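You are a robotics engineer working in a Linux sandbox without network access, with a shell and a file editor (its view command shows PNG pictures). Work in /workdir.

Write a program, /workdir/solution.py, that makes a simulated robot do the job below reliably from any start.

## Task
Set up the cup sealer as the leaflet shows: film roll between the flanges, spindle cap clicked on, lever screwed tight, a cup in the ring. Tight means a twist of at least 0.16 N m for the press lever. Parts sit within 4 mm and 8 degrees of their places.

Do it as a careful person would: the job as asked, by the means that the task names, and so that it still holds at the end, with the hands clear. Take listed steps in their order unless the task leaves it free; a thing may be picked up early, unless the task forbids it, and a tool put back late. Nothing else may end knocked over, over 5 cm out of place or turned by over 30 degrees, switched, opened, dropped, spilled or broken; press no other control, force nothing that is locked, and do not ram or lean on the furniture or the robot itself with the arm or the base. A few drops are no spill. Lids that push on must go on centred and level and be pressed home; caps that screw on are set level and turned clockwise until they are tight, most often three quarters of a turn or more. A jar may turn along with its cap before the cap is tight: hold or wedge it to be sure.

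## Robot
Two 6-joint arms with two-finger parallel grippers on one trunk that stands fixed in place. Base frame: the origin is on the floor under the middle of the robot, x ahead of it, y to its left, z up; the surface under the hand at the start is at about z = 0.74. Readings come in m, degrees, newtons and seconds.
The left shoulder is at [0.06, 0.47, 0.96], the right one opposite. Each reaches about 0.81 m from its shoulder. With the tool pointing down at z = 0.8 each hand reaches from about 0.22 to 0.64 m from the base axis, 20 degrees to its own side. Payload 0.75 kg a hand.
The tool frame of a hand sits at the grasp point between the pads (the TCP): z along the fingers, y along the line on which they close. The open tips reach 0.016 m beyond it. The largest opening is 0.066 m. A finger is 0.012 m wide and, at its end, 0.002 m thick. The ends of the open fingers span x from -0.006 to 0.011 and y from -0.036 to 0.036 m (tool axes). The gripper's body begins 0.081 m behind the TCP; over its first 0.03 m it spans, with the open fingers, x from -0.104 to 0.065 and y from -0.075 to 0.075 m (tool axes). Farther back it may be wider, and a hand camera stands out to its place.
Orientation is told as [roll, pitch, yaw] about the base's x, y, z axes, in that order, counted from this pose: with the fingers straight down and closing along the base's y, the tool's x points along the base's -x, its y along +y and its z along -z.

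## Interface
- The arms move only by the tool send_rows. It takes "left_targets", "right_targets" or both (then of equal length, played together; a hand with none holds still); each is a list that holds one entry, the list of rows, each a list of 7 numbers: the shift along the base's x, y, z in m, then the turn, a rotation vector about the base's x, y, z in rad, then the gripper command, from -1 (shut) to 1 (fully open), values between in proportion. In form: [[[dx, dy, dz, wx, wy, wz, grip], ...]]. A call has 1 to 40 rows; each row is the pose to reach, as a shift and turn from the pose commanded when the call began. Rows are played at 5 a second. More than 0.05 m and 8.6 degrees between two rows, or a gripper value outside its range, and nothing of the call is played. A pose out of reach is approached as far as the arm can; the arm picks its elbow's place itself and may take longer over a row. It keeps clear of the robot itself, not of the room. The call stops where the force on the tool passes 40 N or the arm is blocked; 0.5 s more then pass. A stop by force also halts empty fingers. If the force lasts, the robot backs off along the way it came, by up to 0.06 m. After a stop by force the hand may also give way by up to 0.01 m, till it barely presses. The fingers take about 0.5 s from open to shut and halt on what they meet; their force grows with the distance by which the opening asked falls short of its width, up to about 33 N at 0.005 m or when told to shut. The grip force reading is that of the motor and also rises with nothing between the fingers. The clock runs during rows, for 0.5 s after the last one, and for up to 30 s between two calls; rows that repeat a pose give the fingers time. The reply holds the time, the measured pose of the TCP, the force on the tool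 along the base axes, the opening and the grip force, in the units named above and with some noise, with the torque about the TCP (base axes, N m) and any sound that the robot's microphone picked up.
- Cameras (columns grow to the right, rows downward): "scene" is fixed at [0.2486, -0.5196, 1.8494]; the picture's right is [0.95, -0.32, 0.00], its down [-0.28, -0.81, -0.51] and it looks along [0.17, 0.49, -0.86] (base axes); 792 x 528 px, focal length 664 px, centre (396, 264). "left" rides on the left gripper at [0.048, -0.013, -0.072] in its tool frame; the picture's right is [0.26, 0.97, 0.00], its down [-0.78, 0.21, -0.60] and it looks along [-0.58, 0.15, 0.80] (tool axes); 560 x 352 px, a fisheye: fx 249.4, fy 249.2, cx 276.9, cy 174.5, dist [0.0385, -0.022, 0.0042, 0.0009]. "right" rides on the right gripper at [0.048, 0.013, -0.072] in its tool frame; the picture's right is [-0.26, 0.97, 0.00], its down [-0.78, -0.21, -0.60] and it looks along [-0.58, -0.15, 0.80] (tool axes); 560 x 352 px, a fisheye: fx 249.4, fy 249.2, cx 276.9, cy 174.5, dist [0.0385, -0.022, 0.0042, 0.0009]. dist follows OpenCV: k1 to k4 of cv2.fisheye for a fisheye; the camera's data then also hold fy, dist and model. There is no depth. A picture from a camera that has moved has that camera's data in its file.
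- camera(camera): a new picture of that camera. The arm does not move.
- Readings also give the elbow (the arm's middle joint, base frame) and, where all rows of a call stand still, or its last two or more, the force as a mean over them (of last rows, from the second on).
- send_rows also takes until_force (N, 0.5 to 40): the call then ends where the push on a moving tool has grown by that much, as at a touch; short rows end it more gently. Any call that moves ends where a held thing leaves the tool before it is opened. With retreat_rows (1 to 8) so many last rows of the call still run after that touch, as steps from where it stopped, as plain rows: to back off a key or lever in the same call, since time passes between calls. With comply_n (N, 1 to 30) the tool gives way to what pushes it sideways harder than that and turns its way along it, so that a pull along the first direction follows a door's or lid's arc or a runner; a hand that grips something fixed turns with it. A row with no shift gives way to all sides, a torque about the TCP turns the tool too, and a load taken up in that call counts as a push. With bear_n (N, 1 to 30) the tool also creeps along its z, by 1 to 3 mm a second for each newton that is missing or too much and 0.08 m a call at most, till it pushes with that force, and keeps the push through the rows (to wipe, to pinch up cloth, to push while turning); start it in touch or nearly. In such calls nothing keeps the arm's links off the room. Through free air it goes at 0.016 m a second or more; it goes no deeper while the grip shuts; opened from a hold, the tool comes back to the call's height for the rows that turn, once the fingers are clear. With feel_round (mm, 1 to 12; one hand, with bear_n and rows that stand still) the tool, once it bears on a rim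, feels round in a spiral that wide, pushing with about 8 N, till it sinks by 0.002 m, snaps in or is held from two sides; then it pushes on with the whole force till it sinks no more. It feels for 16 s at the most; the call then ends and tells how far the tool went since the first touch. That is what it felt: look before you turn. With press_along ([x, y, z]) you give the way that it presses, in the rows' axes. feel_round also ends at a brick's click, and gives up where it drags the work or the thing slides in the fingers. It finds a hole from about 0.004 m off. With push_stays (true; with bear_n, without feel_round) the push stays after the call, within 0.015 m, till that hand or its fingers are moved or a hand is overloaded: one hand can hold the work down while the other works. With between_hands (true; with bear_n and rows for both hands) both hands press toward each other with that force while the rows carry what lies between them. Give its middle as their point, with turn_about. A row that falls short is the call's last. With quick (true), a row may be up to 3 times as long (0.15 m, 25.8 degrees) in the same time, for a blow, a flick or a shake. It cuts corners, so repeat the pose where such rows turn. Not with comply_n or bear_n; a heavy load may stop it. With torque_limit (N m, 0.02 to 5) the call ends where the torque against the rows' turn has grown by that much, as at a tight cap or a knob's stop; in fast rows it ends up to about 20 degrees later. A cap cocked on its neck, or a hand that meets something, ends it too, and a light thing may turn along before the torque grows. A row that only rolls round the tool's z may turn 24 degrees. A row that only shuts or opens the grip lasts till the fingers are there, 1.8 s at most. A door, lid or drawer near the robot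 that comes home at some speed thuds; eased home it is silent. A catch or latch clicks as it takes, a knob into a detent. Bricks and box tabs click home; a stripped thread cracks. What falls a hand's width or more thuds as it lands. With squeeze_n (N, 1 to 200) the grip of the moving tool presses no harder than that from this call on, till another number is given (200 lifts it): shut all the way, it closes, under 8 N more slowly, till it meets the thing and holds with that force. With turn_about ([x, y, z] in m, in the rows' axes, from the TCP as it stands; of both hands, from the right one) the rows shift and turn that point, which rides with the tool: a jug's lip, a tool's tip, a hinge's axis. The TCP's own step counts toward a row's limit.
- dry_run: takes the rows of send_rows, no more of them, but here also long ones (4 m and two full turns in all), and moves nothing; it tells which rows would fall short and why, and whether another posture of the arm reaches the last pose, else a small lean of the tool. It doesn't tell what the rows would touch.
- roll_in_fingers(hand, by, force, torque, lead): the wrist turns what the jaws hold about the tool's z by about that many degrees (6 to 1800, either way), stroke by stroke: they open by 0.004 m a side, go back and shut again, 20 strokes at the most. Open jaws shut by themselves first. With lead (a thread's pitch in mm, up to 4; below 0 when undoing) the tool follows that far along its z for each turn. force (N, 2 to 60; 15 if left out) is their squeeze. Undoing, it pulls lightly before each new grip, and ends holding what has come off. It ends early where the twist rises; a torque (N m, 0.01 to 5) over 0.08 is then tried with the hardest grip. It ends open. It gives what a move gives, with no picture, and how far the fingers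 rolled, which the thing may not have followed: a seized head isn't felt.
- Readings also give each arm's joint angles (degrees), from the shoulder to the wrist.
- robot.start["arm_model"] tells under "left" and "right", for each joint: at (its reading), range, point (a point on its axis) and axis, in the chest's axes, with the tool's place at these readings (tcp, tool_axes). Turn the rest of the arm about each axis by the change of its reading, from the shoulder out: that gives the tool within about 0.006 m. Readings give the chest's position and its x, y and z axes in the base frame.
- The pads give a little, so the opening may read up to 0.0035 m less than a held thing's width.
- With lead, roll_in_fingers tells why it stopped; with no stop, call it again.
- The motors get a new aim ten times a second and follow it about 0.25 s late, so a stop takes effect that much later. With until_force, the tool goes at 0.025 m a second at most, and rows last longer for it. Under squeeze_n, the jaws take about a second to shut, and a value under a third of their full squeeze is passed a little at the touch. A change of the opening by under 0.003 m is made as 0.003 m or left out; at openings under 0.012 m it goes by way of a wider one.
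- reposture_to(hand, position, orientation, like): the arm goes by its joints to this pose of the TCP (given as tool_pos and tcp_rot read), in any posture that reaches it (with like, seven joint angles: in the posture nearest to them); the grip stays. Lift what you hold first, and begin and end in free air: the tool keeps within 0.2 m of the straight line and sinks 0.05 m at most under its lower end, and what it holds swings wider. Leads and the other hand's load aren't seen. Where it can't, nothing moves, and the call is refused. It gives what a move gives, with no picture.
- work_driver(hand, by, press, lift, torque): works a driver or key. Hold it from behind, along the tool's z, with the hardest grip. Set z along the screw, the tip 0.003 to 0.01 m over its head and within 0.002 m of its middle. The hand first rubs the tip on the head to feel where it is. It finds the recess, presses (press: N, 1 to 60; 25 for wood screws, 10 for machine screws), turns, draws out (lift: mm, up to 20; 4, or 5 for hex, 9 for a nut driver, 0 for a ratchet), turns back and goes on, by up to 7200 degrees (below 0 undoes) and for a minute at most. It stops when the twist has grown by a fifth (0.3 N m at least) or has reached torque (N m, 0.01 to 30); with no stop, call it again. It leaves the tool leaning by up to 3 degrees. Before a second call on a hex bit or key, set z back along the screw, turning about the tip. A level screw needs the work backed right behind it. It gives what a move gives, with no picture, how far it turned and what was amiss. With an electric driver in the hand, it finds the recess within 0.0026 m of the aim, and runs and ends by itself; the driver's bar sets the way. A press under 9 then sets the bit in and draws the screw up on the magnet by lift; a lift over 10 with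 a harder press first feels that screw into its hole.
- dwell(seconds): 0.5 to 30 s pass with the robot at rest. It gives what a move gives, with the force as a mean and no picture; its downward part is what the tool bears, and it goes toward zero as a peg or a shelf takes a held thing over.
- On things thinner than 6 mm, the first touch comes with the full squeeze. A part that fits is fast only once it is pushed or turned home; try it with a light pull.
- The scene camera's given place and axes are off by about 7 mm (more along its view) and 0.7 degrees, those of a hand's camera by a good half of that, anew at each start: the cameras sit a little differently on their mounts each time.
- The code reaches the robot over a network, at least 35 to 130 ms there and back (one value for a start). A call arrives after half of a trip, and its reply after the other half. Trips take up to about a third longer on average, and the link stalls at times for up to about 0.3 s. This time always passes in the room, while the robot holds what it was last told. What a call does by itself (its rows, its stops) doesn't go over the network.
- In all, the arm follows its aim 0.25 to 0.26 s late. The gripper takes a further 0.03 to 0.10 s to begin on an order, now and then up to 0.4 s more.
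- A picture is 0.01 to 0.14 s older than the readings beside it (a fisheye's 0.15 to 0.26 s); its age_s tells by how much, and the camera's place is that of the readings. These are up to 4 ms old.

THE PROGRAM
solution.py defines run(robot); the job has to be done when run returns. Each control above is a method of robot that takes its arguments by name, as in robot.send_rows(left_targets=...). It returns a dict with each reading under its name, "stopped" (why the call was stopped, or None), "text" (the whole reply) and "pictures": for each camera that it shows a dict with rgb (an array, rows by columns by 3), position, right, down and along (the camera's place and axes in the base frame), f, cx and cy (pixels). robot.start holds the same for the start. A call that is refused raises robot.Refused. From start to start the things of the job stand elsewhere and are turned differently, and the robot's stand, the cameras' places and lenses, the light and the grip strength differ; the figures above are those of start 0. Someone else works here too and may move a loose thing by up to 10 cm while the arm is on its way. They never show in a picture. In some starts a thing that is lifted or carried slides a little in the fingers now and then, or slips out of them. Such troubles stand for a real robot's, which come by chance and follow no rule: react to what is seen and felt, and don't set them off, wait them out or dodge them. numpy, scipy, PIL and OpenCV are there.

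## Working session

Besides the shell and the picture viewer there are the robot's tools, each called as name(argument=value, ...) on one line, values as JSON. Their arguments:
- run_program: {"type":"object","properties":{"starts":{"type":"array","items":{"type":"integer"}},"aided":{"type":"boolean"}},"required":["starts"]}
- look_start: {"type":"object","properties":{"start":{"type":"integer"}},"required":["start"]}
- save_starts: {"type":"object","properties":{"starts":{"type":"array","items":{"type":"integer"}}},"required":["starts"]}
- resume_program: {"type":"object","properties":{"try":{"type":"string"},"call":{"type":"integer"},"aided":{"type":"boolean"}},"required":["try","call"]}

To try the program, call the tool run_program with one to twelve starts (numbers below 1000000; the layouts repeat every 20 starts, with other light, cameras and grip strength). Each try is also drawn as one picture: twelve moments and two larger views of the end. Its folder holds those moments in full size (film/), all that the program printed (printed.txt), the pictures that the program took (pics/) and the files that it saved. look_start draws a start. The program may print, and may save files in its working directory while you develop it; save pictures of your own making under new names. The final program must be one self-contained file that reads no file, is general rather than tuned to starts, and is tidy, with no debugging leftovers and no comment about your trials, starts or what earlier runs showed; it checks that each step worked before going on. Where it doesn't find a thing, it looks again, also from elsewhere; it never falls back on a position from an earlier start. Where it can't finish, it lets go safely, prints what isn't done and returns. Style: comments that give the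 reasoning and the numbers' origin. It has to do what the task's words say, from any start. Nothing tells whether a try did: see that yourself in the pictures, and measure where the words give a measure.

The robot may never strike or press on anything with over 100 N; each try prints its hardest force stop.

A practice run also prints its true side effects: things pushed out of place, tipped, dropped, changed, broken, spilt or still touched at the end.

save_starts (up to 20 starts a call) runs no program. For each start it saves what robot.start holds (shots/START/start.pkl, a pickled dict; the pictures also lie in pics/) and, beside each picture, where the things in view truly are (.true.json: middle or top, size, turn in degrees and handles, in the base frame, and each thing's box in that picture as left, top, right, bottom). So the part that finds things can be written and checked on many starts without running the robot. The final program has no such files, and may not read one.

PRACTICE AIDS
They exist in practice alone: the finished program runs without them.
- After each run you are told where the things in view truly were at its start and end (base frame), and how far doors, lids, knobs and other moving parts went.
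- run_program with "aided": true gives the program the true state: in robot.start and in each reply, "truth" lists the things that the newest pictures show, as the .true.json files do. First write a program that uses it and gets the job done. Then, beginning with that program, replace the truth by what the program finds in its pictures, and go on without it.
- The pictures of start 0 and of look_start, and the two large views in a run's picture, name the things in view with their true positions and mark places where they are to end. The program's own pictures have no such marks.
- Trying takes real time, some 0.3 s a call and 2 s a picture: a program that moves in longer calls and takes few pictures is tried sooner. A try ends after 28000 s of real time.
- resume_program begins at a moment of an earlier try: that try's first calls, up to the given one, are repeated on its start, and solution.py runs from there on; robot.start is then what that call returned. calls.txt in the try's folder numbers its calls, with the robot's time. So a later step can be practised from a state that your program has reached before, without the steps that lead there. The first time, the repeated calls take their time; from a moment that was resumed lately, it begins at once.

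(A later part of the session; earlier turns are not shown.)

```bash
cd /workdir && cat src/l_plan.py src/m_bench.py
```

```text
# ---------------------------------------------------------------- choosing a grip

# What each joint should have to spare. A nearly straight elbow or wrist makes the hand's place unsteady.
SPARE = np.array([10, 10, 22, 10, 14, 10]) * DEG
TIGHTEST = -0.2  # the least comfort with which a part that is already in the fingers is put in
LAST_RESORT, ASTRAY, HOPELESS = 0.05, -1.2, -5


def comfort(hand, runs, opening, ignore=()):
    """How well an arm manages runs of tool poses: 1 with enough to spare at every joint and 10 mm all round
    (4 mm for the fingers), below 0 not at all."""
    Q = hand.posture(runs)
    rating = np.minimum((np.minimum(Q - LOWEST, HIGHEST - Q) / SPARE).min((-1, -2)), 2.0)
    rating[np.abs(np.diff(Q, axis=-2)).max((-1, -2), initial=0) > 60 * DEG] = -1
    balls = hand_balls(hand.side, opening)
    balls[:FINGER_BALLS, 3] -= 6 * MM
    ignore = (*ignore, *(name for name in hand.room.things if name.startswith(tuple(SENSE))))  # the other arm will make way
    for k in range(Q.shape[-2]):
        good = rating > TIGHTEST
        if good.any():
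            rating[good] = np.minimum(rating[good], hand.room.gaps(hand.side, Q[good][:, k], balls, ignore) / 0.01)
    return rating


def merit(*comforts, cost=0.0):
    """Chiefly the least of some comforts, up to 1; far below 0 where one of them is nil."""
    least = functools.reduce(np.minimum, comforts)
    return np.where(least > 0, np.minimum(least, 1) + 0.05 * sum(comforts) - cost, -9)


def best_index(ratings):
    return np.unravel_index(ratings.argmax(), ratings.shape)


def backed(tools):
    """Runs that lead to these tool poses along the fingers."""
    return tools[..., None, :, :] @ shifts(np.outer((0, 0.3, 0.6, 1), (0, 0, -STAND_OFF)))


def spun(part, poses):
    """The poses at every turn about a round part's axis, along a new first dimension."""
    angles = np.arange(0, 360, 10) * DEG if part.is_round else [0.0]
    return twists(np.outer(angles, (0, 0, 1, 0, 0, 0)))[:, None] @ poses


def rate_taking(hand, tools, opening):
    """The comfort of going in to these grips. Those within 15 mm and 20 degrees of one that has failed are a last resort."""
    rating = comfort(hand, backed(tools), opening)
    for missed in hand.missed:
        off = inv(missed) @ tools
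        alike = (np.linalg.norm(off[..., :3, 3], axis=-1) < 0.015) & (np.minimum(off[..., 2, 2], np.abs(off[..., 1, 1])) > 0.94)
        rating[alike] = np.minimum(rating[alike], LAST_RESORT)
    return rating


def rate_picking(hand, part, grips):
    tools = part.pose @ spun(part, grips.poses)
    lifted = shifts(np.outer((0.5, 1), EZ * LIFT)) @ tools[..., None, :, :]
    # The command leads the hand by up to 8 mm, and the robot won't follow one that meets its own platform.
    led = comfort(hand, shift(-0.008 * EX) @ backed(tools), grips.opening, set(hand.room.things) - {"furniture"})
    return np.min([rate_taking(hand, tools, grips.opening), comfort(hand, lifted, grips.width, (part.name,)),
                   np.maximum(led, LAST_RESORT)], axis=0)


def rate_moving(hand, part, places, in_part, width):
    """For tool poses in the part's frame: the comfort of taking the part through some places and leaving it at the last."""
    runs = places @ in_part[..., None, :, :]
    return np.minimum(comfort(hand, runs, width, (part.name,)), comfort(hand, backed(runs[..., -1, :, :]), width + 0.008, (part.name,)))


def rate_placing(hand, part, seat, in_part, grips):
    """The comfort of putting the part safely in a seat, for each of the seat's variants along a new first dimension."""
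    worths = np.full(len(seat.worths), -1) if grips.in_bore and seat.play else seat.worths  # no room for the spindle
    return np.array([np.minimum(rate_moving(hand, part, hand.calibration.sealer() @ seat.approach(variant), in_part, grips.width), worth)
                     for variant, worth in enumerate(worths)])


def choose_grip(hands, part, seat):
    """The merit, the hand, the family of grips and the tool pose in the part's frame that best serve both picking and
    placing. The merit is under ASTRAY if the grip serves for picking only, and under HOPELESS if there is none."""
    options = [(-9, None, None, None)]
    for hand in hands:
        for grips in part.grips:
            picking = rate_picking(hand, part, grips)
            usable = np.flatnonzero(picking.max(0) > 0)
            if len(usable):
                in_part, picking, costs = spun(part, grips.poses[usable]), picking[:, usable], grips.costs[usable]
                placing = rate_placing(hand, part, seat, in_part, grips).max((0, 1))
                ratings = np.maximum(merit(picking.max(0), placing, cost=costs), merit(picking.max(0), cost=costs) - 3)
                k = ratings.argmax()
                options.append((ratings[k], hand, grips, in_part[picking[:, k].argmax(), k]))
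    return max(options, key=lambda option: option[0])


def choose_handover(giver, seat):
    """How the other hand best takes a held part over: the merit, the giving tool's pose, the family of grips and the taking
    tool's pose in the part's frame. If none of its grips serves for the seat, the part will have to be handed back."""
    part, taker, room, options = giver.held, giver.other, giver.room, [(-9, None, None, None)]
    # The hands meet in front of the sealer, where both reach in many ways.
    tools = twists(np.c_[Rotation.random(5000, random_state=3).as_rotvec(), room.lots.uniform((0.25, -0.2, 0.9), (0.5, 0.25, 1.2), (5000, 3))])
    tools = tools[tools[:, 1, 2] * SENSE[giver.side] > 0]
    tools = tools[room.distance((tools @ part.in_hand)[:, :3] @ (*part.centre, 1), room.own["left"] + room.own["right"]) > 0.07]
    tools = tools[comfort(giver, backed(tools), OPEN, (part.name,)) > 0.9][:250]
    giving = hand_shape(giver.opening + 0.013)
    for grips in part.grips:
        in_part, balls = spun(part, grips.poses), hand_balls(taker.side, grips.opening)
        serves = rate_placing(taker, part, seat, in_part, grips).max((0, 1)).clip(0, 1)

        def gaps(shape, poses):
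            centres = balls[:, :3] @ poses[..., :3, :3].swapaxes(-1, -2) + poses[..., None, :3, 3]
            return (shape.distance(centres.reshape(-1, 3)).reshape(centres.shape[:-1]) - balls[:, 3]).min(-1)

        # The hands keep apart while the one comes and while the other goes.
        held = part.in_hand @ in_part
        apart_by = np.minimum(gaps(giving, backed(held)).min(-1), gaps(giving, shift((0, 0, 0.5 * STAND_OFF)) @ held))
        worth = merit(np.minimum(apart_by / 0.02, 2), np.minimum(1 + gaps(part.shape, in_part[0]) / 0.004, 1), cost=grips.costs - 1.5 * serves)
        best = np.argsort((room.lots.uniform(0, 0.1, worth.shape) - worth).ravel())[:60]
        takers = tools[:, None] @ held.reshape(-1, 4, 4)[best]
        # With each wrist on its own side, the forearms can't cross.
        wrists = (takers[..., 1, 3] - HAND * takers[..., 1, 2]) - (tools[:, 1, 3] - HAND * tools[:, 1, 2])[:, None]
        ratings = worth.ravel()[best] + merit(comfort(taker, backed(takers), grips.opening, (part.name,)),
                                              np.minimum(wrists * SENSE[giver.side] / 0.1 - 2, 1)) - 1
        i, k = best_index(ratings)
        options.append((ratings[i, k], tools[i], grips, in_part.reshape(-1, 4, 4)[best[k]]))
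    return max(options, key=lambda option: option[0])


def choose_slide(hands, part, short):
    """For a part that is `short` of its seat: how near to it the best new grip brings it, the hand, the family
    of grips and the tool pose in the part's frame."""
    options = [(-9, None, None, None, None)]
    for hand in hands:
        for grips in part.grips:
            in_part = spun(part, grips.poses)
            costs = np.broadcast_to(grips.costs, in_part.shape[:2])
            taking = rate_taking(hand, part.pose @ in_part, grips.opening)
            in_part, costs, taking = in_part[taking > 0], 0.3 * costs[taking > 0], taking[taking > 0]
            costs += 3 * np.maximum(WELL_BENT - 6 * DEG - hand.posture(part.pose @ in_part)[:, 2], 0)
            for end in np.arange(0, max(short - 0.012 * part.is_round, MM), 0.012) if len(taking) else []:
                places = np.array([hand.calibration.sealer() @ part.seat.short_by(d) for d in np.linspace(short, end, 4)])
                moving = rate_moving(hand, part, places @ spin_of(part, inv(places[0]) @ part.pose), in_part, grips.width)
                ratings = merit(taking, moving, cost=costs + 0.3 * (end > 0) + 0.6 * end / short)
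                options.append((ratings.max(), end, hand, grips, in_part[ratings.argmax()]))
    return max(options, key=lambda option: option[0])


def choose_stroke(hands, part):
    """The longest clockwise stroke, up to 100 degrees, with which a hand can turn a standing part by its first family of
    grips: its angle, the hand and the tool pose in the part's frame at which it begins."""
    grips, options = part.grips[0], []
    for hand in hands:
        in_part = spun(part, grips.poses)[::-1]
        tools = part.pose @ in_part
        steps = comfort(hand, np.stack([tools, np.roll(tools, -1, axis=0)], axis=2), grips.opening, (part.name,))
        steps[effort(hand.posture(tools) - hand.posture(np.roll(tools, -1, axis=0))) > 0.15] = -1  # near a wrist flip
        least, elbows = rate_taking(hand, tools, grips.opening), hand.posture(tools)[..., 2]
        for count in range(1, 11):
            least = np.minimum(least, np.roll(steps, 1 - count, axis=0))
            elbows = np.minimum(elbows, np.roll(elbows, -1, axis=0))
            # The strain of a tight handle adds to the friction's reading, so the elbow has to be better bent than elsewhere.
            ratings = merit(least, cost=0.2 * grips.costs - 0.35 * math.log(count) + 2 * np.maximum(WELL_BENT + 12 * DEG - elbows, 0))
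            options.append((ratings.max(), count * 10 * DEG, hand, in_part[best_index(ratings)]))
    rating, angle, hand, in_part = max(options, key=lambda option: option[0])
    if rating < -1:
        raise Trouble("neither hand can turn the %s" % part.name)
    return angle, hand, in_part


class Poke:
    """A push with a fingertip that brings a part, `short` of its seat, nearer to it. Under the tray the hand's lean
    has to change on the way, so the best start is bred from random ones and then followed as far as it goes."""

    STEP, GAP = 0.008, 0.007

    def __init__(self, hand, part, short):
        self.hand, self.part, self.lots, spread = hand, part, hand.room.lots, part.spread
        self.way = hand.calibration.sealer()[:3, :3] @ part.seat.way
        turns = twists(np.c_[Rotation.random(9000, random_state=2).as_rotvec(), np.zeros((9000, 3))])
        # Close to the robot only a push from the side fits, and so narrowly that chance would seldom hit on it.
        sideways = [frame(leaning(-EZ, np.cross(EZ, self.way), lean), side * self.way) for lean in range(-72, 73, 4) for side in (-1, 1)]
        turns = np.r_[turns[(turns[:, 2, 2] < 0.1) & (turns[:, :3, 2] @ self.way > 0)], np.repeat(sideways, 16, axis=0)]
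        buttons = apply(part.pose, part.buttons)[self.lots.integers(len(part.buttons), size=len(turns))]
        tips = np.outer(self.lots.choice((-0.5, 0.5), len(turns)), (0, spread, 0)) + (3.5 * MM, 0, TIP - 2 * MM)
        for scatter in np.array([8, 4, 2, 1.5]) * DEG:
            tools, costs = self._touching(turns, buttons, tips)
            ratings = np.minimum(comfort(hand, self._along(tools, [0, min(short, self.STEP)]), spread, (part.name,)),
                                 comfort(hand, backed(shift(-self.GAP * self.way) @ tools), spread)).clip(max=1.2) - costs
            best = np.repeat(np.argsort(-ratings)[:40], 12)
            self.rating, self.path = ratings[best[0]], [tools[best[0]]]
            turn, button, tip = turns[best[0]], buttons[best[0]], tips[best[0]]
            turns, buttons, tips = self._scattered(turns[best], scatter), buttons[best], tips[best]
        self.end = short
        for gone in np.linspace(0, short, math.ceil(short / self.STEP) + 1)[1:]:
            turns = self._scattered(np.tile(turn, (120, 1, 1)), 3 * DEG)
            tools, costs = self._touching(turns, button[None], tip[None])
            tools = self._along(tools, [gone])
            ratings = np.minimum(comfort(hand, tools, spread, (part.name,)), 1.2) - costs - 0.01 * (np.arange(120) > 0)
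            if ratings.max() < min(0.4, self.rating - 0.1):
                break
            turn, self.end, self.rating = turns[ratings.argmax()], short - gone, min(self.rating, ratings.max())
            self.path.append(tools[ratings.argmax(), 0])
        self.merit = self.rating - 0.3 * (self.end > 0) - self.end / short if self.rating > 0 and self.end < short else -9

    def _scattered(self, turns, scatter):
        """The turns, all but the first a little changed."""
        changes = self.lots.normal(0, scatter, (len(turns), 6)) * (1, 1, 1, 0, 0, 0)
        changes[0] = 0
        return twists(changes) @ turns

    def _along(self, tools, distances):
        return shifts(np.outer(distances, self.way)) @ tools[:, None]

    def _touching(self, turns, buttons, tips):
        """The tool poses at which the fingers just touch the part, and their costs: a straight push is best,
        and it has to be the tip that touches."""
        tools, left = shifts(buttons - 0.02 * self.way) @ turns @ shifts(-tips), np.full(len(turns), 0.02)
        balls = hand_balls(self.hand.side, self.part.spread)[:FINGER_BALLS]
        for _ in range(3):
            local = inv(self.part.pose) @ tools
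            centres = balls[:, :3] @ local[:, :3, :3].transpose(0, 2, 1) + local[:, None, :3, 3]
            gaps = (self.part.shape.distance(centres.reshape(-1, 3)).reshape(len(tools), -1) - balls[:, 3]).min(1)
            tools[:, :3, 3] += np.outer(gaps, self.way)
            left -= gaps
        return tools, 0.15 * (1 - turns[:, :3, 2] @ self.way) + 100 * np.maximum(left - 0.012, 0)


def spin_of(part, T):
    """The turn about a round part's axis that comes nearest to T."""
    return pose(rot_z(math.atan2(T[1, 0] - T[0, 1], T[0, 0] + T[1, 1]) * part.is_round))


# ---------------------------------------------------------------- looking

class Bench:
    """The two hands and what they know of the table."""

    def __init__(self, robot):
        self.robot, self.room, self.calibration = robot, Room(), Calibration()
        self.hands = [Hand(robot, side, self.room, self.calibration) for side in ("right", "left")]
        self.hands[0].other, self.hands[1].other = self.hands[::-1]
        self.parts, self.block = make_parts(), make_block()
        self.whim = 0.0  # how much chance has a say in the choice of views, so that a second try differs from the first

    def use(self, hand):
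        """One arm works at a time; the other waits."""
        if hand.other.held is None:
            hand.other.park()
        return hand

    def peek(self, hand, postures):
        """A picture from the first of these postures that can be reached, as a list of one view or none."""
        hand.grip = OPEN
        for narrow in (False, True):
            for q in postures[:1] if narrow else postures[:40:8]:
                try:
                    hand.travel(q, narrow=narrow)
                except NoPath:
                    continue
                return [hand.look()]
        return []

    def tour(self, hand):
        """Pictures of the sealer in unlike postures, for the calibration."""
        side, views, used = -SENSE[self.use(hand).side], [], [hand.q]
        for target, way in (((-0.03, 0, 0.18), (0.5, -0.6 * side, -0.6)), ((0.03, 0.06 * side, 0.2), (0.1, -0.7 * side, -0.7)),
                            ((-0.08, 0, 0.15), (0.4, -0.8 * side, -0.5))):
            Q = viewpoints(hand, apply(self.calibration.sealer(), target), [way], (0.3, 0.36))
            views += self.peek(hand, sorted(Q, key=lambda q: -min(norm(q - u) for u in used)) if views else Q)
            used.append(hand.q)
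        return views

    def sweep(self, hand, scatter=0.0):
        """Pictures of the hand's side of the table."""
        places = np.array([(0.34, 0.2), (0.52, 0.22), (0.68, 0.22), (0.66, 0.42), (0.5, 0.42), (0.34, 0.4)])
        places = places * (1, -SENSE[self.use(hand).side]) + (0, self.calibration.sealer()[1, 3])
        return sum((self.overlook(hand, place) for place in self.room.lots.normal(places, scatter)), [])

    def overlook(self, hand, place):
        target, ways = np.array([*place, TABLE + 0.01]), np.array([(0, 0, -1), (0.25, 0, -1), (0.5, 0, -1)])
        hidden = [self.room.hidden(target - 0.34 * way, target[None], self.room.own[hand.side])[0] for way in ways]
        return self.peek(hand, viewpoints(hand, target, ways, (0.34, 0.38), 0.1 * np.arange(3) + hidden))

    def look_round(self):
        """Each hand's pictures of the sealer and of its side of the table, planned from a picture of the scene."""
        for _ in range(3):
            scene = View(self.robot.camera(camera="scene")["pictures"]["scene"])
            place, share = find_sealer(scene)
            self.calibration.begin(place)
            self.room.things.update(sealer=(SEALER, self.calibration.sealer()), leaflet=(LEAFLET, find_leaflet(scene)))
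            self.room.floor = TABLE + 0.21  # until the parts are known, the hands stay above the tallest of them
            try:
                for step in (Hand.look, Hand.park):
                    for hand in self.hands:
                        step(hand)
                if share > 0.35:
                    seen = {hand: self.tour(hand) + self.sweep(hand) for hand in self.hands}
                    if all(any(view.fit for view in views) for views in seen.values()):
                        self.room.floor = TABLE
                        return seen
            except Trouble as trouble:
                print("looking round: %s" % trouble)
        raise Trouble("the sealer can't be found")

    def survey(self):
        """Find every part."""
        seen = self.look_round()
        for hand, views in seen.items():
            for view in views:
                view.pose = self.calibration.tool(hand.side, view.read[hand.side]) @ hand.mount
                view.doubt = np.diag(Calibration.LEFT_OVER)
        self.room.things["leaflet"] = (LEAFLET, refit_leaflet(seen[self.hands[0]], self.room.things["leaflet"][1]))
        for hand, views in seen.items():
            for view in views:
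                view.blockers.update({name: self.room.things[name] for name in ("sealer", "leaflet")})
            hand.wood = wood_tone(views)
            for view in views:
                view.wood = hand.wood
        finder = Finder(sum(seen.values(), []))
        for part in self.parts + [self.block]:
            self.find(finder, part, False)
        inner, _, outer = self.parts[:3]
        # The flanges come lying the way they go on, hubs apart.
        if inner.pose is not None and outer.pose is not None and inner.pose[1, 2] < outer.pose[1, 2]:
            first = inner.pose
            self.record(inner, outer.pose, True)
            self.record(outer, first, True)

    def find(self, finder, part, fallen=True):
        fit = finder.find(part, [p for p in self.parts + [self.block] if p is not part and p.name in self.room.things], fallen)
        if fit is None:
            return False
        # From afar, the two ends of the roll and of the cap look alike. They come with the roll's mark and the cap's
        # closed end to the right, and a part that has been shifted is taken to point much as it did.
        before = EY if part.pose is None else part.pose[:3, 2]
        self.record(part, part.reversed(fit.pose) if part.ends_alike and fit.pose[:3, 2] @ before < 0 else fit.pose, True)
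        for view in finder.views:
            view.blockers[part.name] = (part.shape, part.pose)
        return True

    def search(self, finder, part):
        """Find a part that has fallen or been moved, and anew any other on the table that it may have upset."""
        for other in self.parts[self.parts.index(part) + 1:]:
            if other.pose is not None:
                fit = other.fit(finder.best_views(other, other.pose), other.pose, 3 * MM, 3 * DEG)
                if sum(fit.sizes) > 100 and not fit.believable:
                    self.find(finder, other)
        return self.find(finder, part)

    def find_near(self, part):
        middle, hand = part.middle[:2], self.use(self.nearest(part))
        places = middle + grid((-0.07, 0.07), (-0.07, 0.07))[[0, 1, 3, 2]] + self.room.lots.normal(0, 0.05 * self.whim, (4, 2))
        views = sum((self.overlook(hand, place) for place in places), [])
        return bool(views) and self.search(Finder(views, middle - 0.25, middle + 0.25), part)

    def find_anywhere(self, part):
        return self.search(Finder(self.sweep(self.hands[0], 0.03) + self.sweep(self.hands[1], 0.03)), part)

    def find_in_seat(self, part):
        """Look all along the part's way into its seat."""
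        trial, views = copy.copy(part), []
        places = [self.calibration.sealer() @ part.seat.short_by(d) for d in np.arange(0, part.seat.mouth, 0.008)]
        trial.pose = min(places, key=lambda T: 0 if part.pose is None else apart(T, part.pose)[0])
        for _ in range(2):
            views += self.side_view(self.use(self.nearest(trial)), trial, [unit(trial.middle - view.pose[:3, 3]) for view in views])
        return self.adopt(part, views, places)

    def find_on_sealer(self, part):
        """Look on the tray and on the top. Both are as grey as some parts, so here the edges alone propose places."""
        sealer, places, views = self.calibration.sealer(), [], []
        for hand in self.hands:
            for target, way in (((-0.09, 0, 0.14), (0.5, 0.4, -0.8)), ((0.04, 0, 0.24), (0.4, 0.5, -0.8))):
                way = np.array(way) * (1, SENSE[hand.side], 1)
                views += self.peek(self.use(hand), viewpoints(hand, apply(sealer, target), [way], (0.3, 0.36)))
        moves = shifts(grid(*[np.arange(-0.08, 0.081, 0.004)] * 2, [0]))
        for x, z in ((-100, TRAY_TOP), (50, BODY_TOP)):
            for lie in part.falls + part.lies[:part.rest is None]:
                found = []
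                for spin in part.spins(lie, 6):
                    T = sealer @ upright(x, z) @ pose(rot_z(spin)) @ shift(-apply(lie, part.centre) * (1, 1, 0)) @ lie
                    scores = sum(Outline(view, part.shape, T, (part.name,)).scores(moves, 2, 60) for view in views)
                    found.append((scores.max(), moves[scores.argmax()] @ T))
                places += [T for _, T in sorted(found, key=lambda item: -item[0])[:3]]
        return self.adopt(part, views, places)

    def adopt(self, part, views, places):
        """Record the best fit near any of these places on the sealer. The sealer's own edges bear out a fair share
        of any shape, so a fit has to be the better the farther it strays."""
        fits = [(part.fit(views, T, *np.array([4 * MM, 3 * DEG, 3 * MM, 4 * DEG]) * doubt), T)
                for T in places if views for doubt in (1, 2.5)]
        fits = [(fit.agreement - 6 * apart(fit.pose, T)[0], fit.pose) for fit, T in fits if fit.believable and fit.agreement > 0.55]
        if fits:
            self.record(part, max(fits, key=lambda item: item[0])[1])
        return bool(fits)

    def tell_way_up(self, part):
        """From above a flat part looks much the same upside down; a picture from the side tells."""
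        views = self.side_view(self.use(self.nearest(part)), part, [EZ])
        if views:
            same, other = (part.fit(views, T, 3 * MM, 2.5 * DEG) for T in (part.pose, part.reversed(part.pose)))
            if other.believable and other.share > same.share + 0.02:
                self.record(part, other.pose)

    def nearest(self, part):
        return self.hands[int(part.middle[1] > self.calibration.sealer()[1, 3])]

    def holder(self, part):
        return next((hand for hand in self.hands if hand.held is part), None)

    def record(self, part, T, on_table=False):
        part.pose = T
        self.room.things[part.name] = (part.shape, T)
        if self.holder(part):
            part.in_hand = inv(self.holder(part).tool) @ T
        if on_table and part.on_rest(T):
            self.room.things[part.name + " rest"] = part.its_rest()

    def side_view(self, hand, part, unlike=(), target=None):
        """A close picture that shows much of a part, along a way well apart from the given ones."""
        target = part.middle if target is None else target
        ways = np.array([(math.cos(a) * math.cos(b), math.sin(a) * math.cos(b), -math.sin(b))
                         for b, count in ((88 * DEG, 1), (62 * DEG, 8), (40 * DEG, 14), (20 * DEG, 18))
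                         for a in np.arange(count) * 2 * math.pi / count])
        own = [name for name in self.room.things if name.startswith(hand.side)]
        costs, shown = self.room.lots.uniform(0, self.whim, len(ways)), np.zeros(len(ways))
        for k, way in enumerate(ways):
            eye = target - 0.25 * way
            local = apply(inv(part.pose), eye)
            points, tangents, lengths, _ = (column[::3] for column in part.shape.edges(local))
            lengths = lengths * np.linalg.norm(np.cross(tangents, unit(local - part.centre)), axis=1)
            shown[k] = lengths[part.shape.clear | ~part.shape.hides(local, points)].sum()
            hidden = self.room.hidden(eye, apply(part.pose, points), (*own, part.name)).mean()
            alike = max([0] + [1 - math.sqrt(max(0, 1 - (way @ other) ** 2)) / 0.75 for other in unlike])
            costs[k] += 1.5 * hidden + 1.2 * alike
        costs += 3 * np.maximum(0.5 - shown / shown.max(), 0)  # end-on, a rod shows next to nothing
        return self.peek(hand, viewpoints(hand, target, ways, (0.18, 0.23, 0.29, 0.36), costs))

    def close_fit(self, hand, part, views):
        """Fit a resting part in views of which the last is the hand's present one. Also gives the pose for that hand's use."""
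        fit = part.fit(views, part.pose, 3 * MM, 2.5 * DEG, 2 * MM, 2 * DEG)
        if not fit.believable or fit.supports[-1] < 0.25 * fit.sizes[-1] - 5:
            raise Trouble("the %s is not where it was" % part.name)
        if part.hollow and part.mouth_evidence(views, fit.pose) < -0.25:
            self.record(part, part.reversed(fit.pose))
            raise Trouble("the %s lies the other way round" % part.name)
        self.record(part, fit.pose)
        return hand.tool @ hand.mount @ inv(views[-1].pose) @ fit.seen[-1]
```

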